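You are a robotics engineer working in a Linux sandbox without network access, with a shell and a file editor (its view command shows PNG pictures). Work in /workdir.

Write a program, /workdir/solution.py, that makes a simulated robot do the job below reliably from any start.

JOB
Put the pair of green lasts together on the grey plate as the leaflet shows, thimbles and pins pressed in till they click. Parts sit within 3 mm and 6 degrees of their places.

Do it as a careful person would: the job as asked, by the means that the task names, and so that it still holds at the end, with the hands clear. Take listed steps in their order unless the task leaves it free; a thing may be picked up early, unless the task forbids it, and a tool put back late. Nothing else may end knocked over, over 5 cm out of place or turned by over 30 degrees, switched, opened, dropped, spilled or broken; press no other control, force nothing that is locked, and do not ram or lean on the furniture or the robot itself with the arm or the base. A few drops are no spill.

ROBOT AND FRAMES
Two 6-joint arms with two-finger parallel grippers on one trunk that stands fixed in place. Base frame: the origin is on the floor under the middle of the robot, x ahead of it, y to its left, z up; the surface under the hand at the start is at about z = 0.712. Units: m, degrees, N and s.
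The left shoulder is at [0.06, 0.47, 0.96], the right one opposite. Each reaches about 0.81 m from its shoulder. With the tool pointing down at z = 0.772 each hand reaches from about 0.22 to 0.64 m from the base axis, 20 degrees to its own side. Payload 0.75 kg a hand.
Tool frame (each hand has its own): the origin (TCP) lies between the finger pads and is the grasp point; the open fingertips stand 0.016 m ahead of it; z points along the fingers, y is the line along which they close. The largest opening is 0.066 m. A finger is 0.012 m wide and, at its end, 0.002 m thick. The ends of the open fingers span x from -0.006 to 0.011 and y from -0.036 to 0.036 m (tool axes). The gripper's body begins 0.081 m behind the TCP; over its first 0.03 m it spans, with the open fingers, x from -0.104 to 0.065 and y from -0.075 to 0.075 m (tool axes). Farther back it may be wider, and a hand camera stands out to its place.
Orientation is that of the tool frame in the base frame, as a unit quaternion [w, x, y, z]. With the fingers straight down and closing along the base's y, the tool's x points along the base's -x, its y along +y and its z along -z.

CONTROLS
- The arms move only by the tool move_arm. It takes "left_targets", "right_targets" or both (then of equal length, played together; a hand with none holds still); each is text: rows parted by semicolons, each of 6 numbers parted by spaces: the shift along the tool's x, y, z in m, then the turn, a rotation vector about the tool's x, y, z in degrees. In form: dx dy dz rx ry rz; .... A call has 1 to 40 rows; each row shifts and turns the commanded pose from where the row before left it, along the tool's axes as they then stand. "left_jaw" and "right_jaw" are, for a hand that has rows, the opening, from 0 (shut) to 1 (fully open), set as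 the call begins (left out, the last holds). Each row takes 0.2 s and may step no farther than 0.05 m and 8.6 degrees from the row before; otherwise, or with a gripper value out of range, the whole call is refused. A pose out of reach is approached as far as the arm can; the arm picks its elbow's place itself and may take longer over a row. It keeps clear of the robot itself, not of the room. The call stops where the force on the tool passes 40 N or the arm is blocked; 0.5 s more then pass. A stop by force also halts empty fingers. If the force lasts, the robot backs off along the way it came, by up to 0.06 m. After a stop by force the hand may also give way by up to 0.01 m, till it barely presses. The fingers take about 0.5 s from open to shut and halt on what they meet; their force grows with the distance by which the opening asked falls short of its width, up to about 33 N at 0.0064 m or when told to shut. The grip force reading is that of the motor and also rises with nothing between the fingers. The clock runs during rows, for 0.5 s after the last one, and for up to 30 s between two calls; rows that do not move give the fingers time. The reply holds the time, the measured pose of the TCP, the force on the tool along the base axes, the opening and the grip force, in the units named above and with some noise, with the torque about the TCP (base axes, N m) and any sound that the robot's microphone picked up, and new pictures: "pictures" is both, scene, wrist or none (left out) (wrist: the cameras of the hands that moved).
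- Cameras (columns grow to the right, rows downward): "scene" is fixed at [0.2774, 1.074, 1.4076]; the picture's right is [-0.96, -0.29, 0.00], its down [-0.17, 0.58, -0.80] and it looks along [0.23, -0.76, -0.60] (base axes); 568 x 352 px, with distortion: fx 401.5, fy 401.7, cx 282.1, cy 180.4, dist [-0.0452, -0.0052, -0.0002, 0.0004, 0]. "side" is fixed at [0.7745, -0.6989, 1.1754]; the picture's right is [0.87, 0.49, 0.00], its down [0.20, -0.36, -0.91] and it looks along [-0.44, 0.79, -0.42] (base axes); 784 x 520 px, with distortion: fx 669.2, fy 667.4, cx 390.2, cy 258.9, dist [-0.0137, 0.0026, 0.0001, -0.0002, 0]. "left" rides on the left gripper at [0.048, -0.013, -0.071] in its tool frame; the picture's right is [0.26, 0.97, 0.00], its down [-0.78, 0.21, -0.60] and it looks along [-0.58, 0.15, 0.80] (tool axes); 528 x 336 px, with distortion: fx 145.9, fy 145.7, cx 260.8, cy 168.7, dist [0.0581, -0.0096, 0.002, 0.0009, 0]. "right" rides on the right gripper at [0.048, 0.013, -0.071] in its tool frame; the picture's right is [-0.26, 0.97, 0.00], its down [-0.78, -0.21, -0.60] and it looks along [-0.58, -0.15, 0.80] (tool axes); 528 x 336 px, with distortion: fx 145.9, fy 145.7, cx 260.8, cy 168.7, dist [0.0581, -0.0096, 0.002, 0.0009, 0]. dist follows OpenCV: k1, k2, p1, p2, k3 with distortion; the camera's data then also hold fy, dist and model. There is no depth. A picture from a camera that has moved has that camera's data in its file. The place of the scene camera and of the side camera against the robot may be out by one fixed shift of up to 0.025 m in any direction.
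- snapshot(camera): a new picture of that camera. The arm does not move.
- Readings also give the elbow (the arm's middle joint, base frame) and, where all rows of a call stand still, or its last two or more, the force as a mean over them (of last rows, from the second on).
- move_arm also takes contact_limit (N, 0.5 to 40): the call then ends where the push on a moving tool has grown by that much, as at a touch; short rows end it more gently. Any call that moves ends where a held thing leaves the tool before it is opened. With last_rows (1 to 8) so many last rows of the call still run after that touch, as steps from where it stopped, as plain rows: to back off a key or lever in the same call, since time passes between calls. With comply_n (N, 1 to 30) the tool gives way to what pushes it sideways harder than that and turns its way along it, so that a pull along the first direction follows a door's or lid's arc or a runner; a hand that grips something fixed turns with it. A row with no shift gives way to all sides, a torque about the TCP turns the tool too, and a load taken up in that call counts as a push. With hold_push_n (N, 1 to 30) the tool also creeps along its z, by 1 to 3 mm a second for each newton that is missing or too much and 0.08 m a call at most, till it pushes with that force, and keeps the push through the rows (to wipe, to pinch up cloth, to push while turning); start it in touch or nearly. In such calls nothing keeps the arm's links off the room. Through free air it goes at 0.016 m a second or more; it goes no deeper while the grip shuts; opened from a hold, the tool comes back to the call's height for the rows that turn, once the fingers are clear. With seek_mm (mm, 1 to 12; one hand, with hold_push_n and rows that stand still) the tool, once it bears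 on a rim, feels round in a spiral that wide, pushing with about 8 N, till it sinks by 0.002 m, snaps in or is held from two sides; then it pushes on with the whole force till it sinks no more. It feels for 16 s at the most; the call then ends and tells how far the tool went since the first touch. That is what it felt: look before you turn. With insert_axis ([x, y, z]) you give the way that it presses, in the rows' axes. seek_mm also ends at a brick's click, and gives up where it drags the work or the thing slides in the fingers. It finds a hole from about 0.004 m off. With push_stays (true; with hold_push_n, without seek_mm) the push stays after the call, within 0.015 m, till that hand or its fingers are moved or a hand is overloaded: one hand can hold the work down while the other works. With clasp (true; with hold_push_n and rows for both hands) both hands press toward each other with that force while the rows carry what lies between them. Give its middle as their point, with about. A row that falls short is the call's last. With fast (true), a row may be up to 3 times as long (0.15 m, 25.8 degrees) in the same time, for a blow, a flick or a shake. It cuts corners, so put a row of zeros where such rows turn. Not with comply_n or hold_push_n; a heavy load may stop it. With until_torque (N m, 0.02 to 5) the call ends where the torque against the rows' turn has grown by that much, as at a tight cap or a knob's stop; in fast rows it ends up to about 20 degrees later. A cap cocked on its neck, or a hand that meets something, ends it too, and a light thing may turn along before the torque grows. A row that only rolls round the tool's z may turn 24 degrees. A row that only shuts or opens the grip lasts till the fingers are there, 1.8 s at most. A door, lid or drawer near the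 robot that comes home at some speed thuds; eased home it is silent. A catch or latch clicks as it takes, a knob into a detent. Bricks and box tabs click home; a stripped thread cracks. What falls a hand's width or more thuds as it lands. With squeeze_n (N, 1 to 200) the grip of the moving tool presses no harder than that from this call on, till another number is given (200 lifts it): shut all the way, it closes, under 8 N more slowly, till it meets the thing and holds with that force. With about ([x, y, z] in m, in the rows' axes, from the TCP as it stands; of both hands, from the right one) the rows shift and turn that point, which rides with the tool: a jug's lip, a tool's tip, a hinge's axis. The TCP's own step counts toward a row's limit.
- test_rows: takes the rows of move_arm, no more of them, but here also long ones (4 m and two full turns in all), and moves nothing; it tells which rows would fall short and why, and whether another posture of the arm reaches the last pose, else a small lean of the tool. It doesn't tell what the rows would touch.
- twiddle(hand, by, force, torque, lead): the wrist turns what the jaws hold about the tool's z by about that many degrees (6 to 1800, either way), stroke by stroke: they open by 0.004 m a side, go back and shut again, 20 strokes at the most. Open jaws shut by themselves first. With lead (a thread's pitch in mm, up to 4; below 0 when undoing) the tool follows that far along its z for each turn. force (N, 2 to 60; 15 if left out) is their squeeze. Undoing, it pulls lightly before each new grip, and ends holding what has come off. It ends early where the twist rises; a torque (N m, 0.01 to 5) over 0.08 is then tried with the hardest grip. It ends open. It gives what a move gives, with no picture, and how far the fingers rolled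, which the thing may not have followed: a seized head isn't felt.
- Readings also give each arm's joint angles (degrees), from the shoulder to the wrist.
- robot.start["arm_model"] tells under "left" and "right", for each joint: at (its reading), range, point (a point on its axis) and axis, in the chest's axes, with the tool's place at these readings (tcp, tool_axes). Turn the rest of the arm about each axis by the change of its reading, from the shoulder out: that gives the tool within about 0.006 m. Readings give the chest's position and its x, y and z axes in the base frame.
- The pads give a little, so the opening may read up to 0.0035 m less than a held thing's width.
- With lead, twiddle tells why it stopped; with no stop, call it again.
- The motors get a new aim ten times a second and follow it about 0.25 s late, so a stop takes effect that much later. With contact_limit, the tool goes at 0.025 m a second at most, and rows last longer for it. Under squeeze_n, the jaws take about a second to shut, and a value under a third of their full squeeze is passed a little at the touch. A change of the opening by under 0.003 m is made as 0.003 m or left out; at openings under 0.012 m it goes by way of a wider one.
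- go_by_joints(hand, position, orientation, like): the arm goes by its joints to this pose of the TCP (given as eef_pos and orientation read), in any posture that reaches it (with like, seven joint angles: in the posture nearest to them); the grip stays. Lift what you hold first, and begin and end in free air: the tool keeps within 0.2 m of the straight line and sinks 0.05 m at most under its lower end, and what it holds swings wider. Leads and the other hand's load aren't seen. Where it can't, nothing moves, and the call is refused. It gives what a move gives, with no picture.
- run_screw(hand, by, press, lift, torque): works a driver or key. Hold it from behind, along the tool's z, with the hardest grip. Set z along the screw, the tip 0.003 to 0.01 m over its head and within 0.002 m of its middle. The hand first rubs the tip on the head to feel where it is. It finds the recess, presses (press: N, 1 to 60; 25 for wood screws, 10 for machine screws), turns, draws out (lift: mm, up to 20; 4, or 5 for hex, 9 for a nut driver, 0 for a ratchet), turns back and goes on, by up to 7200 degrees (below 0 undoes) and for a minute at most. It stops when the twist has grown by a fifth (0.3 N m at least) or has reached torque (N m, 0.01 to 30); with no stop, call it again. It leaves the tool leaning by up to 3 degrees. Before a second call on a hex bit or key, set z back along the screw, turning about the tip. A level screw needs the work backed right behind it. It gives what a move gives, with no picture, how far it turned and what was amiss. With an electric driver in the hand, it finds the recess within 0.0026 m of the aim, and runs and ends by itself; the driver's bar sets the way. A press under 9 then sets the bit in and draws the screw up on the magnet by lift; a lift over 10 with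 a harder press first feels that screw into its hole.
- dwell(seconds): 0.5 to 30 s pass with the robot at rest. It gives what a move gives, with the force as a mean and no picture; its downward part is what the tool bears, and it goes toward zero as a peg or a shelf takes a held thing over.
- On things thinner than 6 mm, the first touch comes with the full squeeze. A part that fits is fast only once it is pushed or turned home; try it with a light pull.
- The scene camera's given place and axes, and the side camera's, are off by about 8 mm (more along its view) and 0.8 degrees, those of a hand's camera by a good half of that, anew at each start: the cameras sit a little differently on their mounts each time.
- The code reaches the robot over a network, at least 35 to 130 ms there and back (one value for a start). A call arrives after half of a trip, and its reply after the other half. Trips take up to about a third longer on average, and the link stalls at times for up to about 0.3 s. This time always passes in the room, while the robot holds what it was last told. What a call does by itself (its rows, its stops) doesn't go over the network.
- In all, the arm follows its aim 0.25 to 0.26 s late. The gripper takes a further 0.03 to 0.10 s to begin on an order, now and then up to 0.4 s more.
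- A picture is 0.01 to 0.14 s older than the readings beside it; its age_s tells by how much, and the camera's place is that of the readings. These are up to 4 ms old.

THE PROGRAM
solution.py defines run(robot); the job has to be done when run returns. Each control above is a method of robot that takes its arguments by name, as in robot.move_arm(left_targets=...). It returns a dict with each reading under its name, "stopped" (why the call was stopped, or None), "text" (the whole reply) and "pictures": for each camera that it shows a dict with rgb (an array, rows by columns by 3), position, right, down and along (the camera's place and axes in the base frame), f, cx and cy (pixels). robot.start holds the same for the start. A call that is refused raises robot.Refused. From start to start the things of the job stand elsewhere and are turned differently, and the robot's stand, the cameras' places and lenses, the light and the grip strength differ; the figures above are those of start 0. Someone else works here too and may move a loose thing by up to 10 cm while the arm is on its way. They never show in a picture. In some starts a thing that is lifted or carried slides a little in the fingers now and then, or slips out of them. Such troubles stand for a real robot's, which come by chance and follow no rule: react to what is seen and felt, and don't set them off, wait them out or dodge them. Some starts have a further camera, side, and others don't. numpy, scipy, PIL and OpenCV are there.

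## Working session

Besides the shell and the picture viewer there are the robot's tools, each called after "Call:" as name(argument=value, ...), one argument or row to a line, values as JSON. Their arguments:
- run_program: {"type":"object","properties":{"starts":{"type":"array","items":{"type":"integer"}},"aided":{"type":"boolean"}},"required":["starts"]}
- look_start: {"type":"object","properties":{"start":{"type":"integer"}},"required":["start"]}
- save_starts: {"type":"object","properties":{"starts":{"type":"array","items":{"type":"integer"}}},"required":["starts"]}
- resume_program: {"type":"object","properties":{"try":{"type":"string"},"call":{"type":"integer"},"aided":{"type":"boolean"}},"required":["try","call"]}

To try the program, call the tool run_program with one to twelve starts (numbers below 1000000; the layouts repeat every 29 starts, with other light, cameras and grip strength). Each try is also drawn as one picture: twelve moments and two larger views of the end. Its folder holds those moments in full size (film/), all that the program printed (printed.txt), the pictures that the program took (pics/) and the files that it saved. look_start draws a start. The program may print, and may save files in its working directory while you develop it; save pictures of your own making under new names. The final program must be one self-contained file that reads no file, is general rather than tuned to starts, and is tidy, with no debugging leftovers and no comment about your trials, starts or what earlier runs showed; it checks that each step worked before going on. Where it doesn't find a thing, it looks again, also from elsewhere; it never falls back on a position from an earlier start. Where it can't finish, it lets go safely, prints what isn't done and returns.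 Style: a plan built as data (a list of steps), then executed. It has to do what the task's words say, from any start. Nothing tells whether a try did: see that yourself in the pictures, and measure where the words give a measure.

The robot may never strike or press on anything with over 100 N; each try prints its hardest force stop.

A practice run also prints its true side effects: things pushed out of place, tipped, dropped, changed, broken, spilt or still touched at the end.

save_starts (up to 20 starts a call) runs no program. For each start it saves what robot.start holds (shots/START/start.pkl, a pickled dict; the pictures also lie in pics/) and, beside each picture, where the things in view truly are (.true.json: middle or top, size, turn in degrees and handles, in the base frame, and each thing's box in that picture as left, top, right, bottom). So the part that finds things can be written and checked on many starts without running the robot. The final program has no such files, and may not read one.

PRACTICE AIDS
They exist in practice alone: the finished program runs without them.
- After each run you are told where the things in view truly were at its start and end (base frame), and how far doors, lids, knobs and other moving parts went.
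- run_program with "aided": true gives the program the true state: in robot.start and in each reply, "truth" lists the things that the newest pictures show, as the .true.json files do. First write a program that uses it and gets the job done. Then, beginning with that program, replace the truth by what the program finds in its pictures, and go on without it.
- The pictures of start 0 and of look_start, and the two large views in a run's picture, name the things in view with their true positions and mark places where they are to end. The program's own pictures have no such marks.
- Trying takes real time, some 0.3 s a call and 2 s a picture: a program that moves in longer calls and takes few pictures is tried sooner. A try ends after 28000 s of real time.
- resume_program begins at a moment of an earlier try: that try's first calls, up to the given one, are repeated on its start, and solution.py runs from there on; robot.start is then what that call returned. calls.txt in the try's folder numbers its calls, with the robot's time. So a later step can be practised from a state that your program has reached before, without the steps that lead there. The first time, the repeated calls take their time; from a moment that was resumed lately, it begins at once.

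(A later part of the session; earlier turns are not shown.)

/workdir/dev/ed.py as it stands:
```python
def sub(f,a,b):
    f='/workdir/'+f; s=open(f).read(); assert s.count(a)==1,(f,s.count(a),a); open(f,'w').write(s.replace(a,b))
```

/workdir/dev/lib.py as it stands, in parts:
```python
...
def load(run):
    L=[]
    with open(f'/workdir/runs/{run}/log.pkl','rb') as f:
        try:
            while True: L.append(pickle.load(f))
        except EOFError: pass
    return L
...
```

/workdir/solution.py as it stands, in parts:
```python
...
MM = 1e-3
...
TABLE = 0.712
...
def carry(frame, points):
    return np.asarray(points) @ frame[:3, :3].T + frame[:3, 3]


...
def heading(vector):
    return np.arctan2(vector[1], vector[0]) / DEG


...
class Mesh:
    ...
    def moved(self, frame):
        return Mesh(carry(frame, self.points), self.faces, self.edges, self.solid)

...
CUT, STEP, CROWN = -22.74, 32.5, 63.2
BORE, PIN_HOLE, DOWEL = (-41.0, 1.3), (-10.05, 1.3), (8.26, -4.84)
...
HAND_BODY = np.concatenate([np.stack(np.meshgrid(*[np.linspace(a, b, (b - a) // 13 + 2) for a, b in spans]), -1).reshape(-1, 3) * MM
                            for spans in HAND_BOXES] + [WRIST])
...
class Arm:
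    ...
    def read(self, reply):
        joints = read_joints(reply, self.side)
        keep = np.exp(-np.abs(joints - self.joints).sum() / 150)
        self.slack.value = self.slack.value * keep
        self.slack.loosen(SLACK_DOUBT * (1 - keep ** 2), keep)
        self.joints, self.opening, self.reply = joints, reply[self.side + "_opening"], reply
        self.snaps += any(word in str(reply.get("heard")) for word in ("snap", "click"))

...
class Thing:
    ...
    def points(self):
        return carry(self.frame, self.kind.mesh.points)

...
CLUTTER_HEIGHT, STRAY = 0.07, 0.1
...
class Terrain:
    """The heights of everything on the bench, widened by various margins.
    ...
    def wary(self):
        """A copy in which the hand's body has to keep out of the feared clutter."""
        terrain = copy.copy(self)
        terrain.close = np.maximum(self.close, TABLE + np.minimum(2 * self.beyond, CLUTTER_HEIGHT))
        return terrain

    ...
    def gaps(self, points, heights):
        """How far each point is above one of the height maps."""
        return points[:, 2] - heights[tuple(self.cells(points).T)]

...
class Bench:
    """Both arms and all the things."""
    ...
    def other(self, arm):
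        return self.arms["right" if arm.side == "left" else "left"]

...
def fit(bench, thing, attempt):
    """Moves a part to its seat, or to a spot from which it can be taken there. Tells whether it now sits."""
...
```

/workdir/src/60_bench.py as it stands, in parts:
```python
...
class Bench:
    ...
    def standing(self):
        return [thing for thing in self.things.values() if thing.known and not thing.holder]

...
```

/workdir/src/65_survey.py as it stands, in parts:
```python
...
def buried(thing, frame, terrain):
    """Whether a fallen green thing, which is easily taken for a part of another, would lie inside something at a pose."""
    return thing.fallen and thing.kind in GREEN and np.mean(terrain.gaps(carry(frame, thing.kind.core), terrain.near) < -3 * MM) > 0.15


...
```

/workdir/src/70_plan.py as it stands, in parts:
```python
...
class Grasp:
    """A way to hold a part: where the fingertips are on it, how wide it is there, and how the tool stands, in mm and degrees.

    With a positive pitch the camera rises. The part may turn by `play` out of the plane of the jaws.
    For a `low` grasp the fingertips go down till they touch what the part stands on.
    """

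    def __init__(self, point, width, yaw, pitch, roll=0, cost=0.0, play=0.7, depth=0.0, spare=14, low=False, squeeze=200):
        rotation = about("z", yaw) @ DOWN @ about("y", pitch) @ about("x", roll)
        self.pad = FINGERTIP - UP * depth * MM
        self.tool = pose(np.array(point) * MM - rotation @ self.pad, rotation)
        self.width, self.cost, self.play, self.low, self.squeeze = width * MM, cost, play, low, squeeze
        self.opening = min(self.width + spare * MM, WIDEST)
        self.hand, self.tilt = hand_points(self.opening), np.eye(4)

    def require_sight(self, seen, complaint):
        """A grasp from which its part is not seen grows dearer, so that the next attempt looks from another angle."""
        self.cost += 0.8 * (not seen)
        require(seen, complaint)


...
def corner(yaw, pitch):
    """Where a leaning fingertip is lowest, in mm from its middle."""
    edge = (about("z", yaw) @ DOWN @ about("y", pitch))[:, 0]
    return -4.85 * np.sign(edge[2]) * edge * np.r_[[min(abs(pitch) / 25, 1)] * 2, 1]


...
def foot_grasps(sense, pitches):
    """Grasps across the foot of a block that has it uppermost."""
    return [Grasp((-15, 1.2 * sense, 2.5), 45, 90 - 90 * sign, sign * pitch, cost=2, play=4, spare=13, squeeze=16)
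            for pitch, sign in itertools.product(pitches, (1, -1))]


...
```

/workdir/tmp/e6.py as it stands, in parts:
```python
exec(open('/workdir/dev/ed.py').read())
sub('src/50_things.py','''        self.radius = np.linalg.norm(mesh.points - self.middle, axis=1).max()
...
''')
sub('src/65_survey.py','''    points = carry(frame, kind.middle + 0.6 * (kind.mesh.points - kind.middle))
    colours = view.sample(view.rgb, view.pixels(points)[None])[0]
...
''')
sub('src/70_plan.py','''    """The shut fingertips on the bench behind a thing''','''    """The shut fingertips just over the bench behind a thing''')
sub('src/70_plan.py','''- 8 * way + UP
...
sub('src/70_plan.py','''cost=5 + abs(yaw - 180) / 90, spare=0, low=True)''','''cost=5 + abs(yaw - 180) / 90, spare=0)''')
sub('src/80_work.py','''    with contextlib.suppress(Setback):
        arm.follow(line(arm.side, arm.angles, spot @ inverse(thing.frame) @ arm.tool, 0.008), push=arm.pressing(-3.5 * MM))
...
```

```bash
cd /workdir && cat > tmp/e7.py <<'EOF'
exec(open('/workdir/dev/ed.py').read())
sub('src/65_survey.py','< -3 * MM) > 0.15','< -3 * MM) > 0.3')
sub('src/70_plan.py','Grasp((-15, 1.2 * sense, 2.5), 45, 90 - 90 * sign, sign * pitch, cost=2, play=4, spare=13, squeeze=16)','Grasp((-9, 1.8 * sense, 0.5), 45, 90 - 90 * sign, sign * pitch, cost=2, play=4, depth=3, spare=14, squeeze=16)')
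EOF
python3 tmp/e7.py; python3 dev/final.py && python3 dev/lint.py; sed -n '/^def slides/,/^def choose_touch/p' solution.py; sed -n '/^def move/,/^def measure/p' solution.py; sed -n '/^def recover/,/^def tuck/p' solution.py
```

```text
2315 lines, longest 149
unused ['_', 'block_hooks', 'opening', 'run', 'top', 'waist_grasps']
longest line 149
def slides(thing, terrain, way):
    """Poses to which a thing can be slid straight over the bench in one direction."""
    for length in (0.035, 0.06, 0.085):
        path = [shifted(thing.frame, way * part) for part in np.linspace(0, length, 6)]
        clashes = [(terrain.gaps(carry(frame, thing.kind.mesh.points), terrain.close) < -3 * MM).sum() for frame in path]
        if max(clashes) == clashes[0] and clashes[-1] == 0:
            yield path[-1]


def shoves(thing, way):
    """The shut fingertips just over the bench behind a thing, by which it can be pushed in one direction."""
    foot = np.r_[thing.middle[:2], thing.points[:, 2].min()]
    point = (foot + way * ((thing.points - foot) @ (way - 0.3 * UP)).min()) / MM - 8 * way + 4 * UP
    touches = [Grasp(point - corner(heading(way) + yaw, pitch), 0, heading(way) + yaw, pitch, cost=5 + abs(yaw - 180) / 90, spare=0)
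               for yaw, pitch in ((180, 0), (180, 20), (0, 0), (0, -20), *itertools.product((90, 270), (0, 20, -20)))]
    for touch in touches:
        touch.tool = inverse(thing.frame) @ touch.tool
    return touches


def by_way_of(kind, terrain, starts, spots, ends, best):
    """The cost, choice and seat of a move to a spot from which a thing can be taken anew, if that beats the best so far."""
    terrain = terrain.wary()
    for count, spot in enumerate(spots if starts else []):
        downs = [ways(kind, spot @ grasp.tilt, terrain, [(side, grasp)]).items() for side, grasp in starts]
        there, first = cheapest(starts, dict(itertools.chain(*downs)))
        onward = cheapest(ways(kind, spot, terrain, ends), ends)[0] if first else np.inf
        if 2 + there / 2 + onward < best[0]:
            best = 2 + there / 2 + onward, first, Seat([], spot, tilt=first[1].tilt)
        if best[0] < 3.5 + count / 60:
            break
    return best


def choose(bench, thing, shun=None):
    """The arm, grasp and seat for a thing's next move, or None: its own seat, or a spot on the way or away from a thing to shun."""
    def apart(spots):
        return (spot for spot in spots if not shun or np.linalg.norm(spot[:3, 3] - shun.middle) > kind.radius + shun.kind.radius + 0.04)

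    kind, terrain, seat = thing.kind, bench.terrain(without=thing), SEATS[thing.name]
    choices, makeshifts = (list(itertools.product(SIGN, table.get(kind, []))) for table in (GRASPS, MAKESHIFTS))
    goal = seat.frame(bench)
    halfway = (thing.frame[:2, 3] + 2 * goal[:2, 3]) / 3 - [0.05, 0]
    starts = ways(kind, thing.frame, terrain, choices)
    ends = ways(kind, shifted(goal, UP * seat.release), terrain, choices, seat.entry - seat.release + 0.02)
    best = *cheapest({} if shun else starts, ends), seat
    if best[0] > 4 and kind.lies is not None:
        best = by_way_of(kind, terrain, starts, apart(free_spots(bench, kind, kind.lies, terrain, halfway)), ends, best)
    if best[1] is None:
        starts, ends = ways(kind, thing.frame, terrain, makeshifts), dict.fromkeys(choices, 4) | ends
        best = by_way_of(kind, terrain, starts, apart(free_spots(bench, kind, centred(thing.frame), terrain, halfway)), ends, best)
    if best[1] is None and kind.topples:
        hooks, ends = HOOKS.get(kind, []) * bool(thing.frame[2, 2] > 0.9), dict.fromkeys(makeshifts, 8) | ends
        for way in (about("z", toward) @ AHEAD for toward in range(0, 360, 20)):
            starts = ways(kind, thing.frame, terrain, itertools.product(SIGN, hooks + shoves(thing, way)))
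            best = by_way_of(kind, terrain, starts, apart(slides(thing, terrain, way)), ends, best)
    _, choice, seat = best
    return choice and (bench.arms[choice[0]], choice[1], seat)


def choose_touch(bench, thing, frame, touches):
def move(bench, thing, attempt, shun=None):
    """Takes a part to its seat or to a spot on the way, and tells whether to its seat. If it is hemmed in, a neighbour is moved."""
    choice = choose(bench, thing, shun)
    if choice and not choice[2].bases:
        for other in loose_parts(bench, thing, choice[2].local[:3, 3], STRAY):
            locate(bench, other, attempt)
        choice = choose(bench, thing, shun)
    if not choice:
        neighbours = loose_parts(bench, thing, thing.middle, 0.04)
        require(neighbours and not shun, f"there is no way to move the {thing.name}")
        other = neighbours[thing.hemmed % len(neighbours)]
        thing.hemmed += 1
        locate(bench, other, attempt)
        return move(bench, other, attempt, thing)
    arm, grasp, target = choice
    if grasp.width:
        pick(bench, arm, thing, grasp)
    else:
        drag(bench, arm, thing, grasp, target.local)
    if arm.held:
        place(bench, arm, target)
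    return target is SEATS[thing.name]


def measure(bench, thing, ways):
def recover(bench):
    """Empties the working hand and takes both arms to their resting poses. A stop out in the feared clutter makes them wary of it."""
    arm, terrain = bench.worker, bench.terrain()
    if any(word in str(arm.reply["stopped"]) for word in ("force", "blocked")):
        bench.bumped |= terrain.gaps(carry(arm.tool, HAND_BODY), terrain.wary().close).min() < 0
    for remedy, subject in [(put_back, arm), (open_hand, arm)] + [(Bench.park, bench.other(arm)), (Bench.park, arm)] * 2:
        try:
            remedy(bench, subject)
        except MISHAPS as setback:
            print(f"While recovering: {setback}")


# ---------------------------------------------------------------- the steps of the job

def fit(bench, thing, attempt):
    """Moves a part to its seat, or to a spot from which it can be taken there. Tells whether it now sits."""
    seat, askew, thing.measured = SEATS[thing.name], thing.measured, False
    if not askew:
        locate(bench, thing, attempt)
    if (askew or not sits(bench, thing, seat.limits, 1.5)) and not move(bench, thing, attempt):
        return False
    final, thing.fallen = thing.kind not in (HEEL, *PRESSES), True
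    measure(bench, thing, CLOSE_VIEWS * final)
    thing.seated = sits(bench, thing, seat.limits, 1.3 if attempt > 2 else 1)
    thing.measured = not thing.seated
    if thing.seated and final:
        trust_seat(bench, thing)
    return thing.seated


def tuck(bench, thing, attempt):
```

```bash
cd /workdir && cat > tmp/e8.py <<'EOF'
exec(open('/workdir/dev/ed.py').read())
sub('src/70_plan.py','    if best[1] is None and kind.topples:\n','    if best[1] is None and kind.topples and thing.points[:, 2].min() < TABLE + 0.02:\n')
sub('src/80_work.py','''def recover(bench):
    """Empties the working hand and takes both arms to their resting poses. A stop out in the feared clutter makes them wary of it."""
    arm, terrain = bench.worker, bench.terrain()
    if any(word in str(arm.reply["stopped"]) for word in ("force", "blocked")):
        bench.bumped |= terrain.gaps(carry(arm.tool, HAND_BODY), terrain.wary().close).min() < 0
    for remedy, subject in [(put_back, arm), (open_hand, arm)] + [(Bench.park, bench.other(arm)), (Bench.park, arm)] * 2:
''','''def heed_bump(bench, arm):
    """If a hand was stopped out in the feared clutter, that is taken for real from now on."""
    if any(word in str(arm.reply["stopped"]) for word in ("force", "blocked")):
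        terrain = bench.terrain().wary()
        bench.bumped |= terrain.gaps(carry(arm.tool, HAND_BODY), terrain.close).min() < 0


def recover(bench):
    """Empties the working hand and takes both arms to their resting poses."""
    arm = bench.worker
    parking = [(Bench.park, bench.other(arm)), (Bench.park, arm)]
    for remedy, subject in [(heed_bump, arm), (put_back, arm), (open_hand, arm)] + parking * 2:
''')
sub('src/70_plan.py','''    touches = [Grasp(point - corner(heading(way) + yaw, pitch), 0, heading(way) + yaw, pitch, cost=5 + abs(yaw - 180) / 90, spare=0)
               for yaw, pitch in ((180, 0), (180, 20), (0, 0), (0, -20), *itertools.product((90, 270), (0, 20, -20)))]
''','''    toward, turns = heading(way), [(180, 0), (180, 20), (0, 0), (0, -20), *itertools.product((90, 270), (0, 20, -20))]
    touches = [Grasp(point - corner(toward + yaw, pitch), 0, toward + yaw, pitch, cost=5 + abs(yaw - 180) / 90, spare=0)
               for yaw, pitch in turns]
''')
sub('src/70_plan.py','''    """The arm, grasp and seat for a thing's next move, or None: its own seat, or a spot on the way or away from a thing to shun."""
''','''    """The arm, grasp and seat for a thing's next move: its own seat, or a spot on the way or away from a thing to `shun`.

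    Failing that it is moved as it lies, and failing that it is slid. If there is no way at all, None is returned.
    """
''')
sub('src/70_plan.py','''    For a `low` grasp the fingertips go down till they touch what the part stands on.
''','''    For a `low` grasp the fingertips go down till they touch what the part stands on. On a spot it is let go at a `tilt`.
''')
EOF
python3 tmp/e8.py; python3 dev/final.py; awk 'length>136 {print FNR": "length": "$0}' solution.py; python3 -c "
import pickle;print('stopped' in pickle.load(open('/workdir/shots/0/start.pkl','rb')))"
```

```text
2325 lines, longest 149
1190: 142:         terrain = Terrain([thing for thing in self.standing() if thing is not without], self.cleared, floor, 0.018 if low else CLUTTER_HEIGHT)
1322: 139:             if moved.sound and min(moved.worth - fit.worth, moved.quality - fit.quality) > (0.14 if thing.holder in (None, arm) else 0.07):
1726: 149:     return [Grasp([PIN_HOLE[0], PIN_HOLE[1] * sense, CROWN - STEP - 1.5] - corner(yaw, pitch), 0, yaw, pitch, cost=40 / spare, spare=spare, low=True)
1734: 137:        for y in (-10.2, 10.2) for yaw in range(0, 360, 45) for pitch in (0, 15, -15, 30, -30, -42)] + rightings(HEEL, 66, edge_grasps()),
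1769: 137:     clashes = (terrain.gaps(points[tips], terrain.near) < 0.5 * MM).sum() + (terrain.gaps(points[~tips], terrain.close) < 1.5 * MM).sum()
True
```

```bash
cd /workdir && awk 'length>120 {print FILENAME": "FNR": "length}' src/*.py; ls; ls tmp | tail -30
```

```text
src/20_models.py: 39: 133
src/30_vision.py: 29: 123
src/30_vision.py: 69: 126
src/30_vision.py: 120: 124
src/30_vision.py: 126: 127
src/30_vision.py: 185: 121
src/30_vision.py: 227: 128
src/30_vision.py: 249: 131
src/40_arm.py: 87: 132
src/45_hand.py: 9: 132
src/45_hand.py: 134: 127
src/45_hand.py: 178: 122
src/45_hand.py: 181: 123
src/45_hand.py: 245: 134
src/50_things.py: 29: 121
src/50_things.py: 44: 129
src/50_things.py: 59: 125
src/50_things.py: 104: 135
src/50_things.py: 113: 121
src/50_things.py: 119: 122
src/50_things.py: 160: 136
src/50_things.py: 165: 125
src/50_things.py: 166: 127
src/60_bench.py: 28: 124
src/60_bench.py: 74: 142
src/60_bench.py: 92: 131
src/60_bench.py: 103: 122
src/60_bench.py: 107: 123
src/60_bench.py: 117: 126
src/60_bench.py: 126: 133
src/60_bench.py: 132: 122
src/60_bench.py: 155: 124
src/60_bench.py: 162: 125
src/60_bench.py: 179: 125
src/60_bench.py: 206: 139
src/65_survey.py: 15: 121
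src/65_survey.py: 94: 121
src/65_survey.py: 99: 122
src/65_survey.py: 100: 134
src/65_survey.py: 107: 128
src/65_survey.py: 132: 122
src/65_survey.py: 197: 124
src/65_survey.py: 223: 133
src/65_survey.py: 237: 124
src/70_plan.py: 14: 133
src/70_plan.py: 36: 123
src/70_plan.py: 37: 124
src/70_plan.py: 40: 123
src/70_plan.py: 41: 131
src/70_plan.py: 47: 126
src/70_plan.py: 50: 121
src/70_plan.py: 53: 122
src/70_plan.py: 75: 125
src/70_plan.py: 87: 121
src/70_plan.py: 88: 134
src/70_plan.py: 101: 122
src/70_plan.py: 116: 124
src/70_plan.py: 122: 129
src/70_plan.py: 129: 129
src/70_plan.py: 134: 149
src/70_plan.py: 142: 137
src/70_plan.py: 149: 126
src/70_plan.py: 150: 135
src/70_plan.py: 155: 133
src/70_plan.py: 168: 126
src/70_plan.py: 177: 137
src/70_plan.py: 193: 125
src/70_plan.py: 203: 133
src/70_plan.py: 206: 123
src/70_plan.py: 217: 121
src/70_plan.py: 235: 124
src/70_plan.py: 249: 122
src/70_plan.py: 254: 136
src/70_plan.py: 267: 131
src/80_work.py: 37: 130
src/80_work.py: 45: 150
src/80_work.py: 119: 124
src/80_work.py: 133: 124
src/80_work.py: 142: 125
src/80_work.py: 228: 132
src/80_work.py: 298: 127
src/80_work.py: 343: 125
src/90_run.py: 17: 122
dev
pics
runs
shots
solution.py
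src
start0
tmp
src_054
src_058
src_059
st.py
st2.py
sv.py
sv_012_start19.pkl
sv_013_start29.pkl
sv_013_start31.pkl
sv_013_start32.pkl
sv_013_start34.pkl
sv_013_start36.pkl
sv_013_start42.pkl
sv_013_start44.pkl
sv_013_start47.pkl
sv_013_start51.pkl
sv_013_start54.pkl
sv_013_start55.pkl
sv_013_start57.pkl
t.py
tap.py
tf.py
tr.py
wb.py
why.py
wk.py
wk2.py
wn.py
wr.py
zz.py
```

```bash
cd /workdir && awk 'length>136 {print FILENAME": "FNR": "$0}' src/*.py
```

```text
src/60_bench.py: 74:         terrain = Terrain([thing for thing in self.standing() if thing is not without], self.cleared, floor, 0.018 if low else CLUTTER_HEIGHT)
src/60_bench.py: 206:             if moved.sound and min(moved.worth - fit.worth, moved.quality - fit.quality) > (0.14 if thing.holder in (None, arm) else 0.07):
src/70_plan.py: 134:     return [Grasp([PIN_HOLE[0], PIN_HOLE[1] * sense, CROWN - STEP - 1.5] - corner(yaw, pitch), 0, yaw, pitch, cost=40 / spare, spare=spare, low=True)
src/70_plan.py: 142:        for y in (-10.2, 10.2) for yaw in range(0, 360, 45) for pitch in (0, 15, -15, 30, -30, -42)] + rightings(HEEL, 66, edge_grasps()),
src/70_plan.py: 177:     clashes = (terrain.gaps(points[tips], terrain.near) < 0.5 * MM).sum() + (terrain.gaps(points[~tips], terrain.close) < 1.5 * MM).sum()
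src/80_work.py: 45:     note(f"tug {fit.worth:.2f} {(carry(fit.frame @ inverse(last.frame), spot) - spot)[2] / MM:.1f} of {(thing.middle - spot)[2] / MM:.1f}", arm, last)
```

```bash
cd /workdir && sed -n 70,76p src/60_bench.py; echo ...; sed -n 200,210p src/60_bench.py; echo ...; sed -n 128,146p src/70_plan.py; echo ...; sed -n 172,180p src/70_plan.py
```

```text
    def terrain(self, without=None):
        """The terrain without one thing. What is held is carried low, as long as all the other things are known."""
        floor = min(without.points[:, 2].min(), TABLE) if without and without.known else TABLE
        low = self.worker.held and all(thing.known or thing.kind.radius < 0.03 for thing in self.things.values())
        terrain = Terrain([thing for thing in self.standing() if thing is not without], self.cleared, floor, 0.018 if low else CLUTTER_HEIGHT)
        return terrain.wary() if self.bumped else terrain

...
        doubt = rates @ self.belief.doubt @ rates.T + spread(1.2 * distance, blur / DEG)
        doubt[:3, :3] += np.outer(ray, ray) * blur ** 2
        fit = best_fit(self.around(view, thing), thing.kind.mesh, frame, doubt, hints)
        if leeway is not None:
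            axes = rates[:, thing.pose.slot]
            moved = best_fit(self.around(view, thing), thing.kind.mesh, frame, doubt + axes @ leeway @ axes.T)
            if moved.sound and min(moved.worth - fit.worth, moved.quality - fit.quality) > (0.14 if thing.holder in (None, arm) else 0.07):
                thing.pose.loosen(leeway)
                return self.sight(view, arm, thing, [moved.frame])
        if fit.sound and (leeway is None or thing.holder is not arm):
            self.belief.learn(rates, doubt, step_to(frame, fit.frame), fit.doubt)
...
    return [Grasp((x, 0, -0.8), 40.6, 90 + 90 * end * np.sign(pitch), pitch, cost=12 / spare, play=4, spare=spare)
            for (end, x), pitch, spare in itertools.product(((1, 11), (-1, 0)), (96, 102, 107, -100, -106, -112, -118), (12, 7))]


def block_hooks(sense):
    """The corner of the shut fingertips in a block's pin hole, by which it can be drawn out of a tight place."""
    return [Grasp([PIN_HOLE[0], PIN_HOLE[1] * sense, CROWN - STEP - 1.5] - corner(yaw, pitch), 0, yaw, pitch, cost=40 / spare, spare=spare, low=True)
            for yaw, pitch, spare in itertools.product(range(0, 360, 15), (28, -28, 40, -40), (55, 25))]


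LEANS = (0, 10, -10, 20, -20, 30, -30)
GRASPS = {
    HEEL: grasps((-0.15, 0, 5.2), 25.1, LEANS, play=4)
    + [Grasp((-0.15, y, 5.2 + abs(pitch) / 25), 4.6, yaw, pitch, cost=0.8 + abs(pitch) / 25, play=8)
       for y in (-10.2, 10.2) for yaw in range(0, 360, 45) for pitch in (0, 15, -15, 30, -30, -42)] + rightings(HEEL, 66, edge_grasps()),
    THIMBLE: slanting_grasps((0, 0, 0), 11.3)
    + [Grasp((0, 0, 0), 32, 0, 0, roll, cost=2, play=4, depth=2.5, spare=12) for roll in (94.7, -94.7, 85.3, -85.3)],
    PIN: [Grasp((0, 0, 7), 12.3, 0, pitch, cost=abs(pitch + 20) / 25 + (pitch > 0) - 2, depth=3.5)
          for pitch in (0, -10, -20, -30, -40, -48, -55, 20, 35, 50)] + slanting_grasps((0, 0, 6), 12.3),
...
    points, tips = carry(tool, hand), hand[:, 2] > -0.005
    if overhung(points, SLAB_BOTTOM - 0.035, 5 * MM):
        return np.inf
    if overhung(points):
        points, tips = np.r_[points, points + AHEAD * overhung(points) + UP * 0.015], np.r_[tips, tips]
    clashes = (terrain.gaps(points[tips], terrain.near) < 0.5 * MM).sum() + (terrain.gaps(points[~tips], terrain.close) < 1.5 * MM).sum()
    if clashes:
        return BLOCKED + clashes
    crowding = np.interp(terrain.gaps(points[~tips], terrain.wide).min(), [-0.04, -0.005, 0.012], [5, 1.5, 0])
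```

```bash
cd /workdir && cat > tmp/e1.py <<'EOF'
exec(open('/workdir/dev/ed.py').read())
sub('src/60_bench.py', """        terrain = Terrain([thing for thing in self.standing() if thing is not without], self.cleared, floor, 0.018 if low else CLUTTER_HEIGHT)
""", """        others = [thing for thing in self.standing() if thing is not without]
        terrain = Terrain(others, self.cleared, floor, 0.018 if low else CLUTTER_HEIGHT)
""")
sub('src/60_bench.py', """            if moved.sound and min(moved.worth - fit.worth, moved.quality - fit.quality) > (0.14 if thing.holder in (None, arm) else 0.07):
""", """            margin = 0.14 if thing.holder in (None, arm) else 0.07
            if moved.sound and min(moved.worth - fit.worth, moved.quality - fit.quality) > margin:
""")
sub('src/70_plan.py', """    return [Grasp([PIN_HOLE[0], PIN_HOLE[1] * sense, CROWN - STEP - 1.5] - corner(yaw, pitch), 0, yaw, pitch, cost=40 / spare, spare=spare, low=True)
""", """    hole = [PIN_HOLE[0], PIN_HOLE[1] * sense, CROWN - STEP - 1.5]
    return [Grasp(hole - corner(yaw, pitch), 0, yaw, pitch, cost=40 / spare, spare=spare, low=True)
""")
sub('src/70_plan.py', """    clashes = (terrain.gaps(points[tips], terrain.near) < 0.5 * MM).sum() + (terrain.gaps(points[~tips], terrain.close) < 1.5 * MM).sum()
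""", """    clashes = (terrain.gaps(points[tips], terrain.near) < 0.5 * MM).sum()
    clashes += (terrain.gaps(points[~tips], terrain.close) < 1.5 * MM).sum()
""")
EOF
python3 tmp/e1.py && python3 dev/final.py && python3 dev/lint.py | tail -8; wc -l solution.py; python3 -c "import ast;ast.parse(open('solution.py').read())"; cp solution.py tmp/final_063.py; rm -rf tmp/src_063; cp -r src tmp/src_063
```

```text
2329 lines, longest 137
unused ['_', 'block_hooks', 'opening', 'run', 'top', 'waist_grasps']
longest line 137
2329 solution.py
```

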